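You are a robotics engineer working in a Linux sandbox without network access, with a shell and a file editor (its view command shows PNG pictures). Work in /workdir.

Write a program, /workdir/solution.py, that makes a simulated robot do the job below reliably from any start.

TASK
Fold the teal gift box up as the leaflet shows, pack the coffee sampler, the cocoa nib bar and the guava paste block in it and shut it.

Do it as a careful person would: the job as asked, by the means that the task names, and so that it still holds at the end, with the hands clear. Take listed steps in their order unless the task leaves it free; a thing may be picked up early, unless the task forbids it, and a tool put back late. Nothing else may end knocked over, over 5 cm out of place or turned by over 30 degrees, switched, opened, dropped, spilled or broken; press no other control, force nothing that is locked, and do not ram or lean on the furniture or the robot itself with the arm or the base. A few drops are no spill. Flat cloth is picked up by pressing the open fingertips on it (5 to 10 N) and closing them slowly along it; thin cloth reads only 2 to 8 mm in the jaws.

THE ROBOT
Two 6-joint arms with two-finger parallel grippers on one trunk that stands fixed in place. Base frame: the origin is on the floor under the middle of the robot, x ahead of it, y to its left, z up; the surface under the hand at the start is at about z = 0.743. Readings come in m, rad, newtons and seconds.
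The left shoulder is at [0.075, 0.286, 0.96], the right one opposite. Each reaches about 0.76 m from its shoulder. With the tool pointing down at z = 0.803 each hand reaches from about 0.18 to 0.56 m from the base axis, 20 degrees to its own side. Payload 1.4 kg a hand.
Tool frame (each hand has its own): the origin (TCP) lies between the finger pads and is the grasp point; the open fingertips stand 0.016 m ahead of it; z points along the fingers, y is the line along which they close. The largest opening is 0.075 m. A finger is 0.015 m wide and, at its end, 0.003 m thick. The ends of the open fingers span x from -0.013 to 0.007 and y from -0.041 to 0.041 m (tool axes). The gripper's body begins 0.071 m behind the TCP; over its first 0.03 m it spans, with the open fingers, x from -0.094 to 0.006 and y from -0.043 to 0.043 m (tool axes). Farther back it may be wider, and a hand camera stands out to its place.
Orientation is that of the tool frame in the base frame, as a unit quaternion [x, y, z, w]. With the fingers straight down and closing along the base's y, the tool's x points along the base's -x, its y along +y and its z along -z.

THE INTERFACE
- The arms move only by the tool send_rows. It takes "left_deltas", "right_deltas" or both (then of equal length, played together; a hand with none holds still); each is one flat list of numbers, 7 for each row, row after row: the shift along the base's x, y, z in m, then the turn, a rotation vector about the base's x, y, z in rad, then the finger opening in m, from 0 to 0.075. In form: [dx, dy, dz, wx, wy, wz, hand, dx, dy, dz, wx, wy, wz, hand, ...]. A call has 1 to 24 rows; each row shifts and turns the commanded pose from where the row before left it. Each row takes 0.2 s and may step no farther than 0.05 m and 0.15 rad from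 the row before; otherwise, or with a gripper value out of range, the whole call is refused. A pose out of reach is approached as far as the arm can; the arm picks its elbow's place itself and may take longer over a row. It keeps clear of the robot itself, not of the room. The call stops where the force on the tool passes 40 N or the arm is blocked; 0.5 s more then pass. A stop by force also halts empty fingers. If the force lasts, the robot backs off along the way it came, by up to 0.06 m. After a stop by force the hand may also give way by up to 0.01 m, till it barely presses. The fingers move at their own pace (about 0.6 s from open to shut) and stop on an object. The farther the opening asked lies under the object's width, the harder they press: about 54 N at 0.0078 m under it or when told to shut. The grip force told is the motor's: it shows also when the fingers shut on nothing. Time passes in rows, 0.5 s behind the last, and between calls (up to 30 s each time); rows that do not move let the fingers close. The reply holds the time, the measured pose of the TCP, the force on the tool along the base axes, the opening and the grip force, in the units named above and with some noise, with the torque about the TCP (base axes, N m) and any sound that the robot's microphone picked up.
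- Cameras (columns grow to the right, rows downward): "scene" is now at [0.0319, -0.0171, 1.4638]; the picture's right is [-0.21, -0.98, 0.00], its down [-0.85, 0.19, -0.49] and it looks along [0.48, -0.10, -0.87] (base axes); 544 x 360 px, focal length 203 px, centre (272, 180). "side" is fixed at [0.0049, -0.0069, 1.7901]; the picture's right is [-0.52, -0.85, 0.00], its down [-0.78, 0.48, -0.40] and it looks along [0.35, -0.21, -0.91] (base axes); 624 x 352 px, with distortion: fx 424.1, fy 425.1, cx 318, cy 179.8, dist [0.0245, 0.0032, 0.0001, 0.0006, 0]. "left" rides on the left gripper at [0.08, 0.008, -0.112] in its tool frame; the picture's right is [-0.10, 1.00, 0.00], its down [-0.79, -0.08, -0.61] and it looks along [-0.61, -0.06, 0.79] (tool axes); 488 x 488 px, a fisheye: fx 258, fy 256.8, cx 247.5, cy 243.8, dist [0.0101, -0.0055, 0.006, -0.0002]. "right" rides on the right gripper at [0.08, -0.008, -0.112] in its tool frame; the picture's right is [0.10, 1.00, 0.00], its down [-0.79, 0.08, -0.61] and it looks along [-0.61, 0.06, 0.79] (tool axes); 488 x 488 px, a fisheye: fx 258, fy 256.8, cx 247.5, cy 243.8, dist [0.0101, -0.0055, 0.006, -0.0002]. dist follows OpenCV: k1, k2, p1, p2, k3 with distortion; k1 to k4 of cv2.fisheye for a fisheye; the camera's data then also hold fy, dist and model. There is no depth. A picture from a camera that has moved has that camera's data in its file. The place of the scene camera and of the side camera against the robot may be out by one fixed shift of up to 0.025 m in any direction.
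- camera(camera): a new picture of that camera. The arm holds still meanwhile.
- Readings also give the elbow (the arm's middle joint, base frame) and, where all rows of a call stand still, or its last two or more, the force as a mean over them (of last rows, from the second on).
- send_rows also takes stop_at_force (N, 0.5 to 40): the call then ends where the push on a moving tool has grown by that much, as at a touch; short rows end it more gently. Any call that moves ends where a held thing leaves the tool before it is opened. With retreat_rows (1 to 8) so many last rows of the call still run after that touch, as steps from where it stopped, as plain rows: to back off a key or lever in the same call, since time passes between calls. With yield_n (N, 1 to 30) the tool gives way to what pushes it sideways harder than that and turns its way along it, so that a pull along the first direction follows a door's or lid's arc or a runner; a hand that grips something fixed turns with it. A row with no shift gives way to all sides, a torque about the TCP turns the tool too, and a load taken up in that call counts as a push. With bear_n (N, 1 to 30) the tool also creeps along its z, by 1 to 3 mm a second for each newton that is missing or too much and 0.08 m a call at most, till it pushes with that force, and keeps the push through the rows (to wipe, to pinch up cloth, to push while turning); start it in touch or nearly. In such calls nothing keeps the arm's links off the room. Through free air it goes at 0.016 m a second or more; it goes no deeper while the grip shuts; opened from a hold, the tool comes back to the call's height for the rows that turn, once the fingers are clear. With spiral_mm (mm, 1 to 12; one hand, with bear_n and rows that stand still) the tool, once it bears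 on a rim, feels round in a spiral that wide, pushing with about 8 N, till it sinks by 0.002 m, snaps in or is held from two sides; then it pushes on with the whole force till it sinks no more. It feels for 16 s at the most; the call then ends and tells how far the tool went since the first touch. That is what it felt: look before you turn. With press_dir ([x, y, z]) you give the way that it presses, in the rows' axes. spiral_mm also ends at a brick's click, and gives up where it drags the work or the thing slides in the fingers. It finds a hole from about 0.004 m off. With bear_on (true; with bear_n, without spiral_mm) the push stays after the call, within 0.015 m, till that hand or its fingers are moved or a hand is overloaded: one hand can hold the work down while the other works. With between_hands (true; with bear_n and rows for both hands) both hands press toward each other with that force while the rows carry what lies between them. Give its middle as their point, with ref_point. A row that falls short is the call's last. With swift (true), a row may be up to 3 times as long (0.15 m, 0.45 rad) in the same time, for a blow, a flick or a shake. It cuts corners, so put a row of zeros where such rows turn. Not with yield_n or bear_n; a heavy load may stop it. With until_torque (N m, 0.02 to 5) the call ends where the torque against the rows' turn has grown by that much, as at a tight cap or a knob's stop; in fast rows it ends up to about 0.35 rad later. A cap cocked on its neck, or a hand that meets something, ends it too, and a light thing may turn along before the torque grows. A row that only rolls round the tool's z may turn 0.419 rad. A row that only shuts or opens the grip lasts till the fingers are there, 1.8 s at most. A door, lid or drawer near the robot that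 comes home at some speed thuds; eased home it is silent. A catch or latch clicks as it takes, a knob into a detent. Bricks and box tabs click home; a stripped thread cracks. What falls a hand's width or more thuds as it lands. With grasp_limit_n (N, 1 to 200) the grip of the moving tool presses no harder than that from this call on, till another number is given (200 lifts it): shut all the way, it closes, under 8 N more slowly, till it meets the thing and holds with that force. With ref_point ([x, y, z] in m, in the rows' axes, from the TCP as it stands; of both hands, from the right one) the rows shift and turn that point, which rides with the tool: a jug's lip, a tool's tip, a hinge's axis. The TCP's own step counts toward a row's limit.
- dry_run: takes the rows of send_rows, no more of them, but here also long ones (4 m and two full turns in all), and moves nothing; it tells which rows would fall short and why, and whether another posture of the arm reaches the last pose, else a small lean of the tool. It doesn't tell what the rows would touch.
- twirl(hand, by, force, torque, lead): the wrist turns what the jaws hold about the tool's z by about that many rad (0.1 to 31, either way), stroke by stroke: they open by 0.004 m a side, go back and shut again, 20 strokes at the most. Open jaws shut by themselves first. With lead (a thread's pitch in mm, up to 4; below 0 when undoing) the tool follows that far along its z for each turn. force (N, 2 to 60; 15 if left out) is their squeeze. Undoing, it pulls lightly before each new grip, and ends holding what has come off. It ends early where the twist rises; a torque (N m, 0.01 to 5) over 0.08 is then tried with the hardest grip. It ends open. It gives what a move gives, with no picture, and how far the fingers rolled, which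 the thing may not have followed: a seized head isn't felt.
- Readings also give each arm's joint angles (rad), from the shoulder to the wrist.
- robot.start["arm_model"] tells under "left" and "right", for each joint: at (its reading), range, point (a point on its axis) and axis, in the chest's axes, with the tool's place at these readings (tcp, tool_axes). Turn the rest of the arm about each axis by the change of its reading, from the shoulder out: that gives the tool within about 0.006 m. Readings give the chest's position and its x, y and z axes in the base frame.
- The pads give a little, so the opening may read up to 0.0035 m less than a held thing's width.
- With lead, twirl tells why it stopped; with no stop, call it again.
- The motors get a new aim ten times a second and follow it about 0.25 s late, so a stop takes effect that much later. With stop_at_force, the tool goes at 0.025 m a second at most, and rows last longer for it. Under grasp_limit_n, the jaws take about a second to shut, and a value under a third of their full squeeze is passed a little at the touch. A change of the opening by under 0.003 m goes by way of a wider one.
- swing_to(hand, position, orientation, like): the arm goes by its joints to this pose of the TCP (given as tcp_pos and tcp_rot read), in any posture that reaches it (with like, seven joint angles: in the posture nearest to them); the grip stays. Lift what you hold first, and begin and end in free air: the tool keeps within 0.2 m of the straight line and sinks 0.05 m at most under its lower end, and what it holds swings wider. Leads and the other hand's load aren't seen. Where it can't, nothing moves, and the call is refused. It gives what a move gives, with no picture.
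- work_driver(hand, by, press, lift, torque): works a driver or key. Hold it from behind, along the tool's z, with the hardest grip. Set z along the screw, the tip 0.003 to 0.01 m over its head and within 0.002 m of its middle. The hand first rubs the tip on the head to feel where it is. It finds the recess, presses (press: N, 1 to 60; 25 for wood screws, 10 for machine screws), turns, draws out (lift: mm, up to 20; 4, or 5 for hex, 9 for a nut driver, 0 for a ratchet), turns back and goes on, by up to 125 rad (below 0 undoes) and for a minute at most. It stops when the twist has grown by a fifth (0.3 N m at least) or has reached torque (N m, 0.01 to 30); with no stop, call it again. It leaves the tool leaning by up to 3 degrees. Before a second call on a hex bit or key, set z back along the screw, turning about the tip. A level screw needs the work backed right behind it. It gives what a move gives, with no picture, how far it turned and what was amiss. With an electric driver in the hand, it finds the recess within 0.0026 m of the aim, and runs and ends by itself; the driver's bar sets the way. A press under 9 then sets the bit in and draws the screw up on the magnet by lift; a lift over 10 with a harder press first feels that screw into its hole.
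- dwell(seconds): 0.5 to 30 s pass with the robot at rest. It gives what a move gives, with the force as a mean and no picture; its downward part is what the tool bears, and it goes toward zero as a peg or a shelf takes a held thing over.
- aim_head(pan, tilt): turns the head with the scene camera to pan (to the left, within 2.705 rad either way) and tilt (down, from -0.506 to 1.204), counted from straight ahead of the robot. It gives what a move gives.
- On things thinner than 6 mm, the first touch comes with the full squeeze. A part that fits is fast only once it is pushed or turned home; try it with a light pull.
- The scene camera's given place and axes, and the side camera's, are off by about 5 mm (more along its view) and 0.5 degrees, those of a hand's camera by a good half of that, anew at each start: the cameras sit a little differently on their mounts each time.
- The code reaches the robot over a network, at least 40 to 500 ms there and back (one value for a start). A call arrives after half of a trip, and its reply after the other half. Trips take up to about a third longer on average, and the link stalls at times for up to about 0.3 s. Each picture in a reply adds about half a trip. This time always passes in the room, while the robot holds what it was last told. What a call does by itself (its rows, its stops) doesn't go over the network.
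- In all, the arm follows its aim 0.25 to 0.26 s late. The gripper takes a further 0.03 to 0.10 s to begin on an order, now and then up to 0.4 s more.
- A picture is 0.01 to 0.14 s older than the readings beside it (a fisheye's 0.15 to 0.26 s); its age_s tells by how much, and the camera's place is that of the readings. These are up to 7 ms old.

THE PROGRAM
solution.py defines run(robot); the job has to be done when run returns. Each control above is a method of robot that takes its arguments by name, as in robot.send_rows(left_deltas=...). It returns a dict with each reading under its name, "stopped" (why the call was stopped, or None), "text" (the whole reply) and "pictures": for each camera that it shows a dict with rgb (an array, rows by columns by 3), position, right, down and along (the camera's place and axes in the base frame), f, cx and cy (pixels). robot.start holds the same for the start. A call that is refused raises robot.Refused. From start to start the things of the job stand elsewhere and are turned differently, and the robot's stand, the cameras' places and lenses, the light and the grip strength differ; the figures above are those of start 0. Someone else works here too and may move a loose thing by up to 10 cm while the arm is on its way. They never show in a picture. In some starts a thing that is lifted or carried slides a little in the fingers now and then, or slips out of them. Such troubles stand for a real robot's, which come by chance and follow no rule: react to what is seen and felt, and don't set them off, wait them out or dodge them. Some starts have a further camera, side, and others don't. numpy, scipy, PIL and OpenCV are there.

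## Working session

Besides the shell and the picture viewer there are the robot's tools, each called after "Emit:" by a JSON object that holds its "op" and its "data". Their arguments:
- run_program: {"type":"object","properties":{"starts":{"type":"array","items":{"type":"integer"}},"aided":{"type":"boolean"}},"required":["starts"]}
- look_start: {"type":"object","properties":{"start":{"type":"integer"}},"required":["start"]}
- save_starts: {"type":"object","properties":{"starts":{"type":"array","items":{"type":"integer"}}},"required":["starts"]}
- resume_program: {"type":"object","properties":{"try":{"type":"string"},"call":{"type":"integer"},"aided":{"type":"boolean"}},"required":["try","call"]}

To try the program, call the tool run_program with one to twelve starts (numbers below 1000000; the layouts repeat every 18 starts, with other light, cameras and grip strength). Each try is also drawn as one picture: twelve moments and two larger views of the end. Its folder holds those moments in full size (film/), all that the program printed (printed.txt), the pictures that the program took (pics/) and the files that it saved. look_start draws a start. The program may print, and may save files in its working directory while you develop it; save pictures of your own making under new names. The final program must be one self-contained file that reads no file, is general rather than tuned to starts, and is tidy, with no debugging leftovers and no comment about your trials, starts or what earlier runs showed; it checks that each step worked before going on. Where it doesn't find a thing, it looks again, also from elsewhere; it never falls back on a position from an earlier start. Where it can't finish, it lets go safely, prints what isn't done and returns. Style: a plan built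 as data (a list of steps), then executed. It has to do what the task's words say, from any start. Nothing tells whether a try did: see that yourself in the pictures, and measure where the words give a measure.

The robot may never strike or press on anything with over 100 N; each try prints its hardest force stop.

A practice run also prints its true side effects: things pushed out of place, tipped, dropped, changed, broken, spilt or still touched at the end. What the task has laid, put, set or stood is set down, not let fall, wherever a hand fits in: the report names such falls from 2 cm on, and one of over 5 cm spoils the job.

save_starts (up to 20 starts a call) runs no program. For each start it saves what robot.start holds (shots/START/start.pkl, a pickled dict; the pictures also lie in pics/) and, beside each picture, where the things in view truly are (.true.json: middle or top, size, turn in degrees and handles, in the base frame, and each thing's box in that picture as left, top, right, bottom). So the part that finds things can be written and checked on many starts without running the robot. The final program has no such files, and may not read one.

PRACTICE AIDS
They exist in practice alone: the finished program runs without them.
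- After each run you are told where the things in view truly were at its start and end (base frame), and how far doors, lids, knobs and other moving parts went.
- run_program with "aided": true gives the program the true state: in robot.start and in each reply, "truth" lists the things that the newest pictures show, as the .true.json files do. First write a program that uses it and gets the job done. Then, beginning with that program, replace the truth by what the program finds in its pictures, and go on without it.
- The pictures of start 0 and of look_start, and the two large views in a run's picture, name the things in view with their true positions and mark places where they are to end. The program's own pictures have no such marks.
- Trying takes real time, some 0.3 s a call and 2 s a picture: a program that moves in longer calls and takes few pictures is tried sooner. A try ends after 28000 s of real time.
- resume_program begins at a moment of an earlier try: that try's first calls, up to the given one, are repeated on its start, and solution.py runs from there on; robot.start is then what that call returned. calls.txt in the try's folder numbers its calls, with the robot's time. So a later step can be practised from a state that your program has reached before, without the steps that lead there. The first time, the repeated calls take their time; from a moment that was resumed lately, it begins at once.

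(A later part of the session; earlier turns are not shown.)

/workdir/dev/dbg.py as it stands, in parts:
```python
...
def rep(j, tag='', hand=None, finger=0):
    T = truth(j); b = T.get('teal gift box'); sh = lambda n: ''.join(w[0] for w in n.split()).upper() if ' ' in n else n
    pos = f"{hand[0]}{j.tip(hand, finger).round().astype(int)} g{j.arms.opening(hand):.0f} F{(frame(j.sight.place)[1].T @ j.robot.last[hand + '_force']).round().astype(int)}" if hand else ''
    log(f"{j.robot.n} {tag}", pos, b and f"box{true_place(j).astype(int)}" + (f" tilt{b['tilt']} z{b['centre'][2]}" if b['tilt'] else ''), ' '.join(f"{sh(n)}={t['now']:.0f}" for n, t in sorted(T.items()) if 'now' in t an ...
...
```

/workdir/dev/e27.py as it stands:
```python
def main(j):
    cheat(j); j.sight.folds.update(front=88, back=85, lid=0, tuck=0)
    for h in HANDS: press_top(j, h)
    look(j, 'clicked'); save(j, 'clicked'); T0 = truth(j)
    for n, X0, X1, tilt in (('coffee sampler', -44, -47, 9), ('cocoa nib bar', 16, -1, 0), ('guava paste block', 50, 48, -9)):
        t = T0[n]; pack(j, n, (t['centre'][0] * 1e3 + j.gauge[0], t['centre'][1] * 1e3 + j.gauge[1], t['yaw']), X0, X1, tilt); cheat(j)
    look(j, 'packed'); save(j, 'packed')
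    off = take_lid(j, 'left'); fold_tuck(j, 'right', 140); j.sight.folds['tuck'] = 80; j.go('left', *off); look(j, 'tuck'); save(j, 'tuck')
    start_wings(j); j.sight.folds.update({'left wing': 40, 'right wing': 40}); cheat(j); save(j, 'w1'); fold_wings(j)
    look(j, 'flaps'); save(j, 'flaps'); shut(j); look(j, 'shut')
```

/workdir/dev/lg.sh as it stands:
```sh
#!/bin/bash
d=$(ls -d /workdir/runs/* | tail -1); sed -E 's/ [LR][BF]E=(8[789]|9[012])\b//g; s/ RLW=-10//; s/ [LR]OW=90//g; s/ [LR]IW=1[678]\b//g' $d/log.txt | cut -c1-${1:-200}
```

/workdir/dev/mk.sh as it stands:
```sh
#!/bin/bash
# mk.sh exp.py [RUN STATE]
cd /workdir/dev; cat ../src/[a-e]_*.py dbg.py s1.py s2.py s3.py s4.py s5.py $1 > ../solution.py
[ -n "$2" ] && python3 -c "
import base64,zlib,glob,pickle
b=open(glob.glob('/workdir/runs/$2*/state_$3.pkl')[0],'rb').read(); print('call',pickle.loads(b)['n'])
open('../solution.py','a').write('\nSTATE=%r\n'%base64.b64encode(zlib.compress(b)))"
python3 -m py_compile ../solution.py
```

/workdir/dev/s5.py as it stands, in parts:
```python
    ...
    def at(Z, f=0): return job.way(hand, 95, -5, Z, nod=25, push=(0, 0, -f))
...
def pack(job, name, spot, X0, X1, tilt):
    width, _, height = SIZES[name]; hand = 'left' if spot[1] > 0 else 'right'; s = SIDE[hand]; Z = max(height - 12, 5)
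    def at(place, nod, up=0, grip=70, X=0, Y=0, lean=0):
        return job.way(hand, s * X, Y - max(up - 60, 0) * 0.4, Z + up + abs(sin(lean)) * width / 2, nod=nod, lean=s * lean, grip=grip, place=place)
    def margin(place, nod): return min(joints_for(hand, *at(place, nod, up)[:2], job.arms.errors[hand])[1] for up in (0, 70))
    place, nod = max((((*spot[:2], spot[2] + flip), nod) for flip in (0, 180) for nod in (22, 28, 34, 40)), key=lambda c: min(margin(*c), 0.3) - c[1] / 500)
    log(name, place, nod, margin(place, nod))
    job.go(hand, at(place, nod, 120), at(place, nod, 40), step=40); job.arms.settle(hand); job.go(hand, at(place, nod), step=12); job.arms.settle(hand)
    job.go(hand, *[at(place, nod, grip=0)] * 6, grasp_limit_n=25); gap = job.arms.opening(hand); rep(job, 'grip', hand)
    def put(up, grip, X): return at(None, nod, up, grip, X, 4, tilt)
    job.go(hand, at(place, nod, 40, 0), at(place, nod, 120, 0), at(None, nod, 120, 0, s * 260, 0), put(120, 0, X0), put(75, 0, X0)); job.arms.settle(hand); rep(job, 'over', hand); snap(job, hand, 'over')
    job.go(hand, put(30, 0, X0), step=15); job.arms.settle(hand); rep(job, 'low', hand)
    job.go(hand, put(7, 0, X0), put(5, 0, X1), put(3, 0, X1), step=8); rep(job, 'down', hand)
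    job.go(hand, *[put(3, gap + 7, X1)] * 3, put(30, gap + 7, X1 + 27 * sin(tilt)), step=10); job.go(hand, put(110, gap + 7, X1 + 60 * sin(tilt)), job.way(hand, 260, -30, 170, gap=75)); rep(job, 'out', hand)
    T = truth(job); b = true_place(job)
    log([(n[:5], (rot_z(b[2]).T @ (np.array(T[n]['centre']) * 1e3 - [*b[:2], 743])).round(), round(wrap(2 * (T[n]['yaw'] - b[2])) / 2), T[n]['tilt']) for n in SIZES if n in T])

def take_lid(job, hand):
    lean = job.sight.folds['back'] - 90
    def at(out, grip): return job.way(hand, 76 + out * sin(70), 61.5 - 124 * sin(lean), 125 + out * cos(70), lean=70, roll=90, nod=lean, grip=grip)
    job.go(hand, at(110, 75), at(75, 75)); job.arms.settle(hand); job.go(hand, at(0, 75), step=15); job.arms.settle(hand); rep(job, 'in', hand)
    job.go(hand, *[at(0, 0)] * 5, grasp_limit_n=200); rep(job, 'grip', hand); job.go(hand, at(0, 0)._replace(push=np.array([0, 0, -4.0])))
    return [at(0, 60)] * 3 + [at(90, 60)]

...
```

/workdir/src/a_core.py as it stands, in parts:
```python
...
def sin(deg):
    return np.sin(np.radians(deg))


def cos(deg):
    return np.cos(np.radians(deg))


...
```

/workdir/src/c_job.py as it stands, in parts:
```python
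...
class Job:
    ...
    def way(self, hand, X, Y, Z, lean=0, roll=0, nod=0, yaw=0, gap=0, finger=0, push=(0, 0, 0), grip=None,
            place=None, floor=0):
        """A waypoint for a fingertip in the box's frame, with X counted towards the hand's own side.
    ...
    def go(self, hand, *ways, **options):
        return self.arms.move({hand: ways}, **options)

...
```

```bash
cd /workdir/dev; python3 - <<'E'
s=open('s5.py').read()
s=s.replace("""    def at(out, grip): return job.way(hand, 76 + out * sin(70), 61.5 - 124 * sin(lean), 125 + out * cos(70), lean=70, roll=90, nod=lean, grip=grip)""","""    def at(out, grip, up=0, place=None): return job.way(hand, 76 + out * sin(70), 61.5 - 124 * sin(lean), 125 + up + out * cos(70), lean=70, roll=90, nod=lean, grip=grip, place=place)""")
s=s.replace("""rep(job, 'grip', hand); job.go(hand, at(0, 0)._replace(push=np.array([0, 0, -4.0])))""","""rep(job, 'grip', hand)
    near = np.array([370, 0, -90]); job.go(hand, at(0, 0, 2), at(0, 0, 2, near), step=10); job.sight.place[:] = near; job.go(hand, at(0, 0)._replace(push=np.array([0, 0, -4.0]))); rep(job, 'moved', hand)""")
open('s5.py','w').write(s)
E
./mk.sh e27.py 049 rolled
```

```text
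call 298
```

Emit:
{"op": "resume_program", "data": {"try": "049_start4", "call": 298, "aided": true}}

```text
start 4: the program ran to its end; ended at 1087 s after 129 calls; force stops 0; side effects: giftbox lid is still touched; giftbox flap is still touched; picture: runs/050_start4/film.png
truly, at the start (base frame, m): teal gift box middle [0.388, -0.04, 0.744], turned -82.0 degrees; coffee sampler middle [0.506, 0.228, 0.753], turned -143.0 degrees; teal gift box inside top [0.392, -0.039, 0.746], turned -82.0 degrees; cocoa nib bar middle [0.626, 0.323, 0.751], turned -95.0 degrees; guava paste block middle [0.291, -0.434, 0.751], turned -54.0 degrees; teal gift box right front ear middle [0.313, -0.174, 0.744], turned to -0.0 degrees (shut 90.0, open 0.0); teal gift box front wall middle [0.295, -0.052, 0.744], turned to 0.0 degrees (shut 90.0, open 0.0); teal gift box right outer wall middle [0.406, -0.169, 0.744], turned to -0.0 degrees (shut 90.0, open 0.0); teal gift box right wall top middle [0.411, -0.205, 0.744], turned to 0.0 degrees (shut 90.0, open 0.0); teal gift box right inner wall middle [0.416, -0.24, 0.744], turned to 0.0 degrees (shut 90.0, open 0.0); teal gift box right back ear middle [0.497, -0.148, 0.744], turned to 0.0 degrees (shut 90.0, open 0.0); teal gift box left front ear middle [0.28, 0.069, 0.744], turned to -0.0 degrees (shut 90.0, open 0.0); teal gift box back wall middle [0.482, -0.026, 0.744], turned to -0.0 degrees (shut 90.0, open 0.0); teal gift box left outer wall middle [0.37, 0.09, 0.745], turned to 0.0 degrees (shut 90.0, open 0.0); teal gift box left wall top middle [0.365, 0.126, 0.745], turned to 0.0 degrees (shut 90.0, open 0.0); teal gift box left back ear middle [0.463, 0.095, 0.744], turned to 0.0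 degrees (shut 90.0, open 0.0)
truly, at the end (base frame, m): teal gift box middle [0.304, -0.024, 0.744], turned -98.0 degrees; coffee sampler middle [0.318, 0.028, 0.756], turned -98.0 degrees; teal gift box inside top [0.308, -0.025, 0.746], turned -98.0 degrees; cocoa nib bar middle [0.313, -0.017, 0.754], turned -98.0 degrees; guava paste block middle [0.313, -0.059, 0.754], turned -98.0 degrees; teal gift box tuck flap middle [0.413, -0.04, 0.949], turned to 30.7 degrees (shut 90.0, open 0.0); teal gift box back wall middle [0.374, -0.035, 0.776], turned to 73.6 degrees (shut 90.0, open 0.0); teal gift box lid middle [0.401, -0.039, 0.864], turned to -1.7 degrees (shut 90.0, open 0.0); teal gift box left back ear middle [0.361, 0.064, 0.782], turned to 88.6 degrees (shut 90.0, open 0.0); teal gift box right lid wing middle [0.372, -0.141, 0.869], turned to 39.7 degrees (shut 90.0, open 0.0); teal gift box left lid wing middle [0.403, 0.068, 0.869], turned to 38.8 degrees (shut 90.0, open 0.0); teal gift box left inner wall middle [0.32, 0.083, 0.81], turned to 59.3 degrees (shut 90.0, open 0.0); teal gift box left outer wall middle [0.321, 0.094, 0.769], turned to 49.3 degrees (shut 90.0, open 0.0); teal gift box left wall top middle [0.324, 0.114, 0.797], turned to 54.1 degrees (shut 90.0, open 0.0); teal gift box left front ear middle [0.282, 0.075, 0.778], turned to 89.0 degrees (shut 90.0, open 0.0); teal gift box right back ear middle [0.334, -0.125, 0.782], turned to 88.6 degrees (shut 90.0, open 0.0)
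truly, parts that move: teal gift box right front ear turns from 90 (shut) to 0 (open) degrees: -0 at the start, -0 to 90.1 on the way, 87.3 at the end; teal gift box front wall turns from 90 (shut) to 0 (open) degrees: 0 at the start, 0 to 91.2 on the way, 90.2 at the end; teal gift box right outer wall turns from 90 (shut) to 0 (open) degrees: -0 at the start, -0 to 90.4 on the way, 51.4 at the end; teal gift box right wall top turns from 90 (shut) to 0 (open) degrees: 0 at the start, 0 to 94.2 on the way, 53.5 at the end; teal gift box right inner wall turns from 90 (shut) to 0 (open) degrees: 0 at the start, 0 to 109.4 on the way, 63.6 at the end; teal gift box right back ear turns from 90 (shut) to 0 (open) degrees: 0 at the start, 0 to 90.4 on the way, 88.6 at the end; teal gift box left front ear turns from 90 (shut) to 0 (open) degrees: -0 at the start, -0 to 90.5 on the way, 89 at the end; teal gift box back wall turns from 90 (shut) to 0 (open) degrees: -0 at the start, -0 to 90.7 on the way, 73.6 at the end
```

```bash
cd /workdir/dev; ./lg.sh 220
```

```text
302 p20 l[94 -6 72] g0 F[-2 -3 24] box[416 -10 -91] BW=85 FW=91 LIW=104 LWT=71 RWT=70
305 p20 r[95 -9 67] g0 F[-1  1 22] box[416 -10 -91] BW=83 FW=91 LIW=104 RIW=109 RWT=70
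311 look clicked  box[416 -10 -91] LIW=104 LWT=71 RIW=109 RWT=70
== state clicked at call 311 t=818
coffee sampler (np.float64(507.4578826945844), np.float64(226.49003127267486), -144.0) 22 0.8122541751758346
319 grip l[236  84   6] g45 F[1 3 0] box[416 -10 -91] BW=83 LIW=104 LWT=71 RWT=70
321 over l[45 -2 85] g45 F[-1 -4 -1] box[416 -10 -91] BW=83 FW=91 LIW=104 LWT=71 RIW=109 RWT=70
323 low l[44  4 41] g45 F[ 0 -1  1] box[416 -10 -91] BW=83 FW=91 LIW=104 LWT=71 RIW=109 RWT=70
324 down l[48  3 13] g45 F[3 3 1] box[416 -10 -91] BW=83 FW=91 LIW=104 LWT=71 RIW=109
326 out l[260 -31 168] g75 F[ 1 -1  0] box[416 -10 -91] LIW=104 LWT=71 RIW=109 RWT=69
[('coffe', array([-49.,   4.,  13.]), 2, 0), ('cocoa', array([-337.,  204.,    8.]), -4, 0), ('guava', array([ 426., -118.,    8.]), 37, 0)]
cocoa nib bar (np.float64(627.4578826945844), np.float64(326.49003127267486), -95.0) 28 0.8301104904875982
331 grip l[336 205   7] g40 F[0 0 3] box[416 -10 -91] LIW=104 LWT=71 RIW=109 RWT=69
334 over l[-15  -2  79] g40 F[-6 -5 -1] box[416 -10 -91] BW=83 FW=91 LIW=104 LWT=71 RIW=109 RWT=69
336 low l[-15   4  34] g40 F[2 1 2] box[416 -10 -91] BW=83 FW=91 LIW=104 LWT=71 RIW=109 RWT=69
337 down l[-4  6 10] g40 F[3 0 4] box[416 -10 -91] BW=83 FW=91 LIW=104 RIW=109 RWT=69
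339 out l[259 -32 168] g74 F[ 0 -8 -3] box[416 -10 -91] LIW=104 LWT=71 RIW=109 RWT=69
[('coffe', array([-55.,   4.,  13.]), 0, 0), ('cocoa', array([-0.,  2., 11.]), -3, 0), ('guava', array([ 426., -118.,    8.]), 37, 0)]
guava paste block (np.float64(292.4578826945844), np.float64(-430.50996872732514), -54.0) 22 0.6160071538256502
347 grip r[ 427 -115    5] g42 F[-2 -1  2] box[416 -10 -91] BW=83 FW=91 LIW=104 LWT=71
351 over r[49  0 84] g42 F[ 5 -5 -2] box[416 -10 -91] BW=83 FW=91 LIW=104 LWT=71 RIW=109 RWT=69
353 low r[50  4 39] g42 F[-3  0  1] box[416 -10 -91] BW=83 FW=91 LIW=104 LWT=71 RIW=109 RWT=69
354 down r[47  4 12] g42 F[-1  2  2] box[416 -10 -91] BW=83 FW=91 LIW=104 RIW=109 RWT=69
356 out r[259 -28 171] g75 F[ 0 -8 -2] box[416 -10 -91] LIW=104 LWT=71 RIW=109 RWT=69
[('coffe', array([-55.,   4.,  13.]), 0, 0), ('cocoa', array([-3.,  2., 11.]), -3, 0), ('guava', array([52.,  8., 11.]), -3, 0)]
361 look packed  box[416 -10 -91] LIW=104 LWT=71 RIW=109 RWT=69
== state packed at call 361 t=924
367 in l[ 77  72 126] g74 F[ 3 -7  1] box[416 -10 -91] BW=83 FW=91 LIW=104 LWT=71
368 grip l[ 77  73 126] g2 F[ 2 -5  1] box[416 -10 -91] BW=83 FW=91 LIW=104 LWT=71
370 moved l[ 76  76 126] g2 F[-1  0  8] box[381  -4 -89] BW=87 FW=91 LIW=104 LLW=-2 LWT=71
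372 a18 [-1.  1.  3.] [-3. -1.  0.] r[ 21  75 225] g0 F[ 1  5 -1] box[374   0 -93] BW=87 FW=91 LIW=103 LLW=3 LWT=71 TF=8
373 a35 [-3.  3.  1.] [-0. -1. -0.] r[ 23  64 223] g0 F[1 5 1] box[373   2 -94] BW=87 FW=91 LIW=103 LLW=5 LWT=71 TF=12
374 a52 [-3.  4.  0.] [ 2. -0. -1.] r[ 24  53 217] g0 F[1 7 3] box[371   3 -95] BW=88 LIW=102 LLW=6 LWT=72 RWT=70 TF=21
375 a70 [-7.  3. -6.] [ 1. -0. -1.] r[ 23  49 214] g0 F[2 5 2] box[370   3 -96] BW=88 LIW=102 LLW=7 LWT=72 RWT=70 TF=27
376 a88 [-13.  -1. -10.] [ 1.  1. -2.] r[ 19  50 206] g0 F[1 8 7] box[370   3 -96] BW=87 LIW=86 LLW=7 LOW=88 LWT=70 lid=2 RWT=70 TF=36
377 a105 [-20.  -4. -13.] [ 1.  0. -2.] r[ 16  55 196] g0 F[ 1  2 10] box[370   3 -96] BW=87 LIW=75 LLW=6 LOW=87 LWT=67 RWT=70 TF=43
378 a122 [-27.  -7. -16.] [ 2.  1. -3.] r[ 13  65 187] g0 F[ 2  1 12] box[370   3 -95] BW=86 LIW=74 LLW=6 LOW=86 LWT=67 lid=2 RWT=70 TF=48
379 a140 [-33.  -1. -17.] [ 4.  2. -6.] r[ 19  77 176] g0 F[ 2 -4  7] box[369   0 -95] BW=86 LIW=61 LLW=4 LOW=51 LWT=55 RWT=70 TF=53
382 top r[ 20  80 177] g0 F[-4  5  6] box[368   0 -95] BW=85 LIW=61 LLW=2 LOW=51 LWT=55 RWT=70 TF=56
386 rest r[200  30 240] g0 F[-1  0 -1] box[357  -5 -96] BW=85 FW=90 LIW=61 LLW=5 LOW=51 LWT=55 TF=31
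392 look tuck  box[356  -5 -96] LIW=61 LOW=51 LWT=55 RIW=107 RWT=70
== state tuck at call 392 t=993
396 grip l[114  72 132] g2 F[-1  4  0] box[360  -5 -97] LIW=60 LOW=50 LWT=55 lid=5 RIW=107 RWT=70
396 grip r[112  70 130] g2 F[ 1 -1  1] box[360  -5 -97] LIW=60 LOW=50 LWT=55 lid=5 RIW=107 RWT=70
397 moved r[113  72 131] g2 F[ 2 -1  2] box[368  -5 -91] LIW=60 LOW=50 LWT=55 lid=2 RIW=107 RWT=70
398 top r[ 95  51 135] g2 F[ 5 -6 -2] box[358  -7 -90] LIW=60 LLW=70 LOW=50 LWT=55 RIW=107 RLW=71 RWT=70
400 rest r[148  27 166] g30 F[-2  4  0] box[359  -5 -90] LIW=60 LLW=39 LOW=50 LWT=55 RIW=107 RLW=40 RWT=70
== state w1 at call 400 t=1020
405 a60 r[111  35 136] g60 F[ 1 -2  0] box[357  -5 -90] LIW=61 LLW=45 LOW=50 LWT=56 lid=2 RIW=106 RLW=46 RWT=70
406 a80 r[ 97  34 134] g60 F[ 2  2 -5] box[346  -4 -87] LIW=62 LLW=42 LWT=56 lid=3 RIW=91 RLW=45 ROW=89 RWT=69 TF=31
407 a98 r[ 87  37 137] g56 F[ 3  5 -3] box[340  -6 -89] LIW=62 LLW=39 LWT=56 lid=3 RIW=87 RLW=41 ROW=88 RWT=69 TF=31
408 a112 r[ 84  43 138] g50 F[ 9  3 -1] box[339  -6 -89] LIW=61 LLW=39 LWT=56 RIW=84 RLW=40 ROW=88 RWT=68 TF=31
409 set r[ 71  49 137] g32 F[ 5 -3  3] box[338 -16 -93] BW=88 LIW=61 LLW=39 LWT=56 lid=2 RIW=73 RLW=40 RWT=60 TF=31
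411 top l[ 56  57 131] g18 F[ 2 -7  2] box[329 -33 -96] BW=85 LIW=61 LLW=39 LOW=50 LWT=56 lid=2 RIW=64 RLW=40 TF=31
411 top r[ 54  57 133] g17 F[-1 -7  3] box[329 -33 -96] BW=85 LIW=61 LLW=39 LOW=50 LWT=56 lid=2 RIW=64 RLW=40 TF=31
413 rest r[162  59 136] g58 F[-3 -3  1] box[328 -33 -97] LIW=61 LLW=39 LOW=50 LWT=56 RIW=64 RLW=40 RWT=54 TF=31
419 look flaps  box[328 -33 -97] LIW=61 LLW=39 LOW=50 LWT=56 RIW=64 RLW=40 ROW=51 RWT=54
== state flaps at call 419 t=1070
  !424 t=1084 stopped in row 10 (right hand): the held thing left the tool; the commanded pose is now the measured one
EXC Trouble('stopped in row 10 (right hand): the held thing left the tool; the commanded pose is now the measured one') ['main:950', 'shut:927', 'both:924', 'move:228']
424 exc l[38 74 38] g0 F[0 0 0] box[304 -24 -98] BW=74 LIW=59 LLW=39 LOW=49 LWT=54 lid=-2 RLW=40 TF=31
   other finger [37.9 73.6 37.7]
425 exc r[ 12  60 172] g33 F[0 0 1] box[304 -24 -98] BW=74 LIW=59 LLW=39 LOW=49 LWT=54 lid=-2 RLW=40 TF=31
   other finger [ 12.4  91.3 163.4]
end t= 1084.1
```

```bash
cd /workdir/runs; for r in 046 047 048 049; do echo "#### $r"; grep -E "roll[4-7]|waited|deep|squeez|palm|more|click|rest|p8|p15|p25|off|g1|g8|t6|held" $r*/log.txt | sed -E 's/ [LR][BF]E=[0-9]+//g; s/ RLW=-10//' | cut -c1-170; done
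```

```text
#### 046
254 off r[ 93 -36  97] g40 F[ 0  1 -3] box[414  -3 -89] BW=86 FW=91 LIW=17
260 roll4 r[50 -6 69] g62 F[ 2 -2  3] box[413  -3 -89] RIW=48 ROW=88 RWT=52
261 roll5 r[60 -5 47] g52 F[0 0 3] box[413  -3 -89] FW=91 RIW=59 ROW=86 RWT=73
262 roll6 r[65 -2 36] g34 F[-4  1  1] box[413  -3 -89] FW=91 RIW=66 ROW=88 RWT=81
263 roll7 r[78 -2 34] g20 F[-2  1  6] box[413  -3 -89] FW=91 RIW=74 ROW=90 RWT=90
264 click r[80 -2 34] g15 F[ 2 -3 11] box[413  -3 -89] FW=91 RIW=94 ROW=90 RWT=76
265 rest l[ 78 -32  82] g32 F[ 2  3 -1] box[417   1 -90] tilt1 z0.746 FW=89 RIW=110 ROW=90 RWT=70
271 roll4 l[52 -6 65] g62 F[-1 -3  2] box[418   0 -90] tilt1 z0.745 FW=89 LIW=45 LOW=88 LWT=63 RIW=110 ROW=90 RWT=70
272 roll5 l[60 -5 43] g52 F[ 0 -1  5] box[418   0 -90] FW=89 LIW=52 LOW=87 LWT=83 RIW=110 ROW=90 RWT=70
273 roll6 l[68 -2 34] g34 F[1 0 4] box[418   0 -90] FW=89 LIW=55 LOW=89 LWT=94 RIW=111 ROW=90 RWT=70
274 roll7 l[80 -1 31] g20 F[-1 -1  7] box[419  -1 -91] FW=89 LIW=79 LOW=90 LWT=85 RIW=111 ROW=90 RWT=69
275 click l[89  0 30] g8 F[1 1 8] box[419  -2 -91] FW=88 LIW=105 LOW=90 LWT=75 RIW=111 ROW=90 RWT=69
276 rest l[ 79 -40  92] g31 F[-1 -1 -2] box[419  -2 -91] FW=88 LIW=104 LOW=90 LWT=75 RIW=110 ROW=90 RWT=70
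277 rest r[ 77 -38  96] g32 F[ 0  1 -2] box[387 -31 -93] tilt20 z0.779 FW=88 LIW=104 LOW=90 LWT=75 RIW=88 ROW=87 RWT=61
#### 047
  !286 t=759 heard: click, click
286 p8 l[94 -5 72] g0 F[-3 -4 13] box[393 -10 -91] BW=84 FW=86 LIW=99 LOW=90 LWT=80 RWT=46
287 p15 l[94 -6 71] g0 F[ 0  0 19] box[393 -10 -91] BW=84 FW=86 LIW=98 LOW=90 LWT=81 RWT=46
288 p25 l[ 98 -11  65] g0 F[ 1  0 28] box[393 -10 -91] BW=84 FW=86 LIW=94 LOW=90 LWT=85 RWT=46
289 off l[ 93  -4 110] g0 F[ 0 -1 -2] box[393 -10 -91] BW=84 FW=86 LIW=93 LOW=90 LWT=86 RWT=46
291 held l[94  5 23] g9 F[-2 -3  6] box[393 -10 -92] BW=84 FW=86 LIW=94 LOW=90 LWT=86 RWT=46
294 t6 r[92  5 61] g40 F[ 2 -4 19] box[400  -3 -90] LIW=94 LOW=90 LWT=86 RIW=109 ROW=87 RWT=2
== state t6 at call 294 t=778
295 deep r[75 60 68] g27 F[ 5 -7 16] box[420   8 -84] LIW=94 LOW=90 LWT=86 RIW=96 ROW=90 RWT=16
296 palm0 r[75 62 68] g28 F[ 4 -6 17] box[420   8 -84] LIW=94 LOW=90 LWT=86 RIW=95 ROW=90 RWT=17
297 palm8 r[75 60 65] g28 F[ 2 -5 21] box[420   8 -84] LIW=94 LOW=90 LWT=86 RIW=95 ROW=90 RWT=17
298 palm14 r[76 58 59] g27 F[ 5 -6 24] box[420   8 -84] LIW=94 LOW=90 LWT=86 RIW=94 ROW=90 RWT=18
300 exc r[51 69 80] g18 F[-1  1  2] box[424  11 -84] LIW=94 LOW=90 LWT=86 RIW=77 ROW=90 RWT=30
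#### 048
253 off r[ 94 -36  96] g40 F[ 1  1 -3] box[414  -4 -89] BW=86 FW=91 LIW=17
259 roll4 r[49 -5 68] g62 F[ 3 -3  2] box[414  -3 -89] FW=91 RIW=63 ROW=89 RWT=38
260 roll5 r[61 -5 47] g52 F[1 0 4] box[414  -3 -89] FW=91 RIW=96 ROW=85 RWT=38
261 roll6 r[68 -1 37] g32 F[-1  0  4] box[414  -4 -89] FW=91 RIW=115 ROW=88 RWT=34
262 waited r[67 -2 36] g34 F[-1  0  4] box[414  -4 -89] FW=91 RIW=115 ROW=88 RWT=33
== state t6r at call 262 t=712
263 deep r[96 26 26] g24 F[ 3 -6  9] box[415  -3 -88] BW=85 RIW=129 ROW=90 RWT=33
264 palm0 r[96 29 26] g21 F[ 6 -7 12] box[415  -3 -88] BW=85 RIW=128 ROW=90 RWT=39
265 palm8 r[95 29 25] g26 F[ 1 -3 15] box[415  -3 -88] BW=85 RIW=124 ROW=90 RWT=36
266 palm14 r[96 27 23] g26 F[ 1 -2 23] box[415  -3 -88] BW=85 RIW=121 ROW=90 RWT=40
267 g18 r[96 27 22] g17 F[ 3  2 19] box[415  -3 -88] BW=85 RIW=118 ROW=90 RWT=53
268 g12 r[96 26 21] g12 F[-2  1 17] box[415  -3 -88] LIW=17 RIW=118 ROW=90 RWT=59
271 rest l[ 77 -33  84] g32 F[ 4  6 -2] box[415  -3 -88] BW=85 FW=91 RIW=119 ROW=90 RWT=61
277 roll4 l[52 -5 66] g62 F[ 0 -1  4] box[416  -3 -88] LIW=47 LOW=89 LWT=58 RIW=119 ROW=90 RWT=61
278 roll5 l[58 -3 45] g52 F[-2 -4  4] box[416  -3 -88] FW=91 LIW=49 LOW=87 LWT=84 RIW=119 ROW=90 RWT=61
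279 roll6 l[66 -1 34] g34 F[1 1 3] box[416  -3 -88] FW=91 LIW=53 LOW=89 LWT=95 RIW=119 ROW=90 RWT=61
280 waited l[67 -1 34] g34 F[2 0 4] box[416  -3 -88] FW=91 LIW=53 LOW=89 LWT=96 RIW=119 ROW=90 RWT=61
== state t6l at call 280 t=754
281 deep l[95 21 21] g27 F[ 0 -4 10] box[422  -6 -92] FW=91 LIW=67 LOW=89 LWT=95 RIW=119 ROW=90 RWT=61
282 palm0 l[95 21 21] g27 F[-1 -6 13] box[422  -7 -92] FW=91 LIW=67 LOW=89 LWT=95 RIW=119 ROW=90 RWT=61
283 palm8 l[96 20 20] g27 F[-1 -5 22] box[422  -7 -92] FW=91 LIW=67 LOW=89 LWT=95 RIW=119 ROW=90 RWT=61
284 palm14 l[96 19 17] g27 F[ 0 -5 26] box[422  -7 -92] FW=91 LIW=67 LOW=89 LWT=95 RIW=119 ROW=90 RWT=61
285 g18 l[95 19 19] g22 F[ 1 -3 24] box[422  -7 -92] FW=91 LIW=79 LOW=89 LWT=87 RIW=119 ROW=90 RWT=61
286 g12 l[96 19 19] g21 F[ 1 -2 24] box[422  -7 -92] FW=91 LIW=82 LOW=89 LWT=85 RIW=119 ROW=90 RWT=61
289 rest l[ 74 -29  71] g33 F[ 3  5 -3] box[419  -4 -90] FW=91 LIW=56 LOW=81 LWT=65 RIW=119 ROW=90 RWT=61
290 rest r[ 79 -32  69] g32 F[-4  6 -4] box[ 385  -18 -110] tilt9 z0.76 FW=91 LIW=61 LOW=81 LWT=60 RIW=106 ROW=88 RWT=45
#### 049
254 off r[ 93 -35  96] g40 F[ 1 -1 -3] box[413  -3 -90] BW=85 FW=91 LIW=17
260 roll4 r[79 -5 90] g44 F[0 1 6] box[412  -3 -90] RIW=36 ROW=90 RWT=13
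261 roll5 r[68 -6 73] g48 F[ 4 -3  4] box[412  -3 -90] RIW=40 ROW=90 RWT=53
262 roll6 r[62 -4 49] g44 F[ 3 -3  3] box[412  -3 -90] FW=91 RIW=44 ROW=90 RWT=88
263 roll7 r[65 -1 32] g35 F[-2  1  4] box[412  -3 -90] FW=91 RIW=54 ROW=89 RWT=94
264 waited r[65 -2 31] g35 F[-2  1  3] box[412  -3 -90] FW=91 RIW=56 ROW=89 RWT=94
265 deep r[96 18 23] g26 F[1 0 4] box[413  -2 -89] BW=85 RIW=68 ROW=89 RWT=94
266 squeezed r[96 18 24] g23 F[-5  1 -1] box[413  -2 -89] BW=85 RIW=74 ROW=89 RWT=90
267 palm0 r[96 19 23] g23 F[ 2 -8  8] box[413  -2 -89] BW=85 RIW=74 ROW=89 RWT=90
268 palm8 r[96 18 20] g23 F[ 0 -5 14] box[413  -2 -89] BW=85 RIW=75 ROW=89 RWT=90
269 palm15 r[97 16 16] g24 F[ 1 -2 18] box[413  -2 -89] BW=85 RIW=75 ROW=89 RWT=90
270 palm22 r[98 13  8] g24 F[ 0  0 22] box[413  -2 -89] BW=85 RIW=77 ROW=89 RWT=88
271 more r[98 13  8] g25 F[ 0 -1 22] box[413  -2 -89] BW=85 RIW=77 ROW=89 RWT=88
273 rest l[ 78 -33  83] g32 F[ 3  3 -4] box[413  -2 -89] tilt1 z0.745 BW=85 FW=91 RIW=108 ROW=90 RWT=72
279 roll4 l[83 -9 86] g44 F[-4 -5  6] box[412  -7 -89] LIW=33 LOW=90 LWT=13 RIW=108 ROW=90 RWT=72
280 roll5 l[71 -8 72] g48 F[-3 -2  6] box[413  -8 -89] LIW=34 LOW=90 LWT=67 RIW=108 ROW=90 RWT=72
281 roll6 l[61 -7 46] g44 F[-2 -2  3] box[413  -8 -89] FW=91 LIW=44 LOW=89 LWT=94 RIW=108 ROW=90 RWT=72
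282 roll7 l[67 -5 26] g34 F[-1 -2  4] box[413  -7 -89] FW=91 LIW=63 LOW=89 LWT=95 RIW=108 ROW=90 RWT=72
283 waited l[67 -5 25] g34 F[ 0 -2  4] box[413  -7 -89] FW=91 LIW=63 LOW=89 LWT=95 RIW=108 ROW=90 RWT=72
284 deep l[95 14 21] g26 F[3 1 3] box[418  -7 -92] FW=91 LIW=67 LOW=89 LWT=95 RIW=108 ROW=90 RWT=72
285 squeezed l[94 15 21] g24 F[5 0 0] box[418  -8 -92] FW=91 LIW=76 LOW=89 LWT=89 RIW=108 ROW=90 RWT=72
286 palm0 l[94 16 20] g24 F[ 1 -4  8] box[419  -8 -92] FW=91 LIW=76 LOW=89 LWT=89 RIW=108 ROW=90 RWT=72
287 palm8 l[95 16 17] g24 F[ 1 -3 14] box[419  -8 -92] FW=91 LIW=76 LOW=89 LWT=89 RIW=108 ROW=90 RWT=72
288 palm15 l[96 14 13] g25 F[ 1 -2 18] box[419  -8 -92] FW=91 LIW=76 LOW=89 LWT=88 RIW=108 ROW=90 RWT=72
289 palm22 l[99 10  8] g24 F[ 2 -2 24] box[419  -8 -92] FW=91 LIW=77 LOW=89 LWT=88 RIW=108 ROW=90 RWT=72
290 more l[99 10  8] g24 F[ 0 -2 25] box[419  -8 -93] FW=91 LIW=77 LOW=89 LWT=88 RIW=108 ROW=90 RWT=72
292 rest l[ 79 -32  75] g32 F[ 1  4 -3] box[417  -8 -92] BW=85 LIW=105 LOW=90 LWT=70 RIW=108 ROW=90 RWT=72
293 rest r[ 78 -30  80] g32 F[-3  5 -3] box[416 -10 -91] FW=91 LIW=105 LOW=90 LWT=70 RIW=109 ROW=90 RWT=70
```

```bash
cd /workdir/dev; python3 v.py 050 3 1.0 clicked packed over | tail -1; ls /workdir/runs/050*/ | head -50
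```

```text
calls.txt
film
film.png
log.txt
pics
printed.txt
shot001_clicked_left.pkl
shot002_clicked_right.pkl
shot003_clicked_scene.pkl
shot004_over_left.pkl
shot005_over_left.pkl
shot006_over_right.pkl
shot007_packed_left.pkl
shot008_packed_right.pkl
shot009_packed_scene.pkl
shot010_tuck_left.pkl
shot011_tuck_right.pkl
shot012_tuck_scene.pkl
shot013_flaps_left.pkl
shot014_flaps_right.pkl
shot015_flaps_scene.pkl
shot016_exc_left.pkl
shot017_exc_right.pkl
shot018_exc_scene.pkl
solution.py
state_clicked.pkl
state_flaps.pkl
state_packed.pkl
state_tuck.pkl
state_w1.pkl
```

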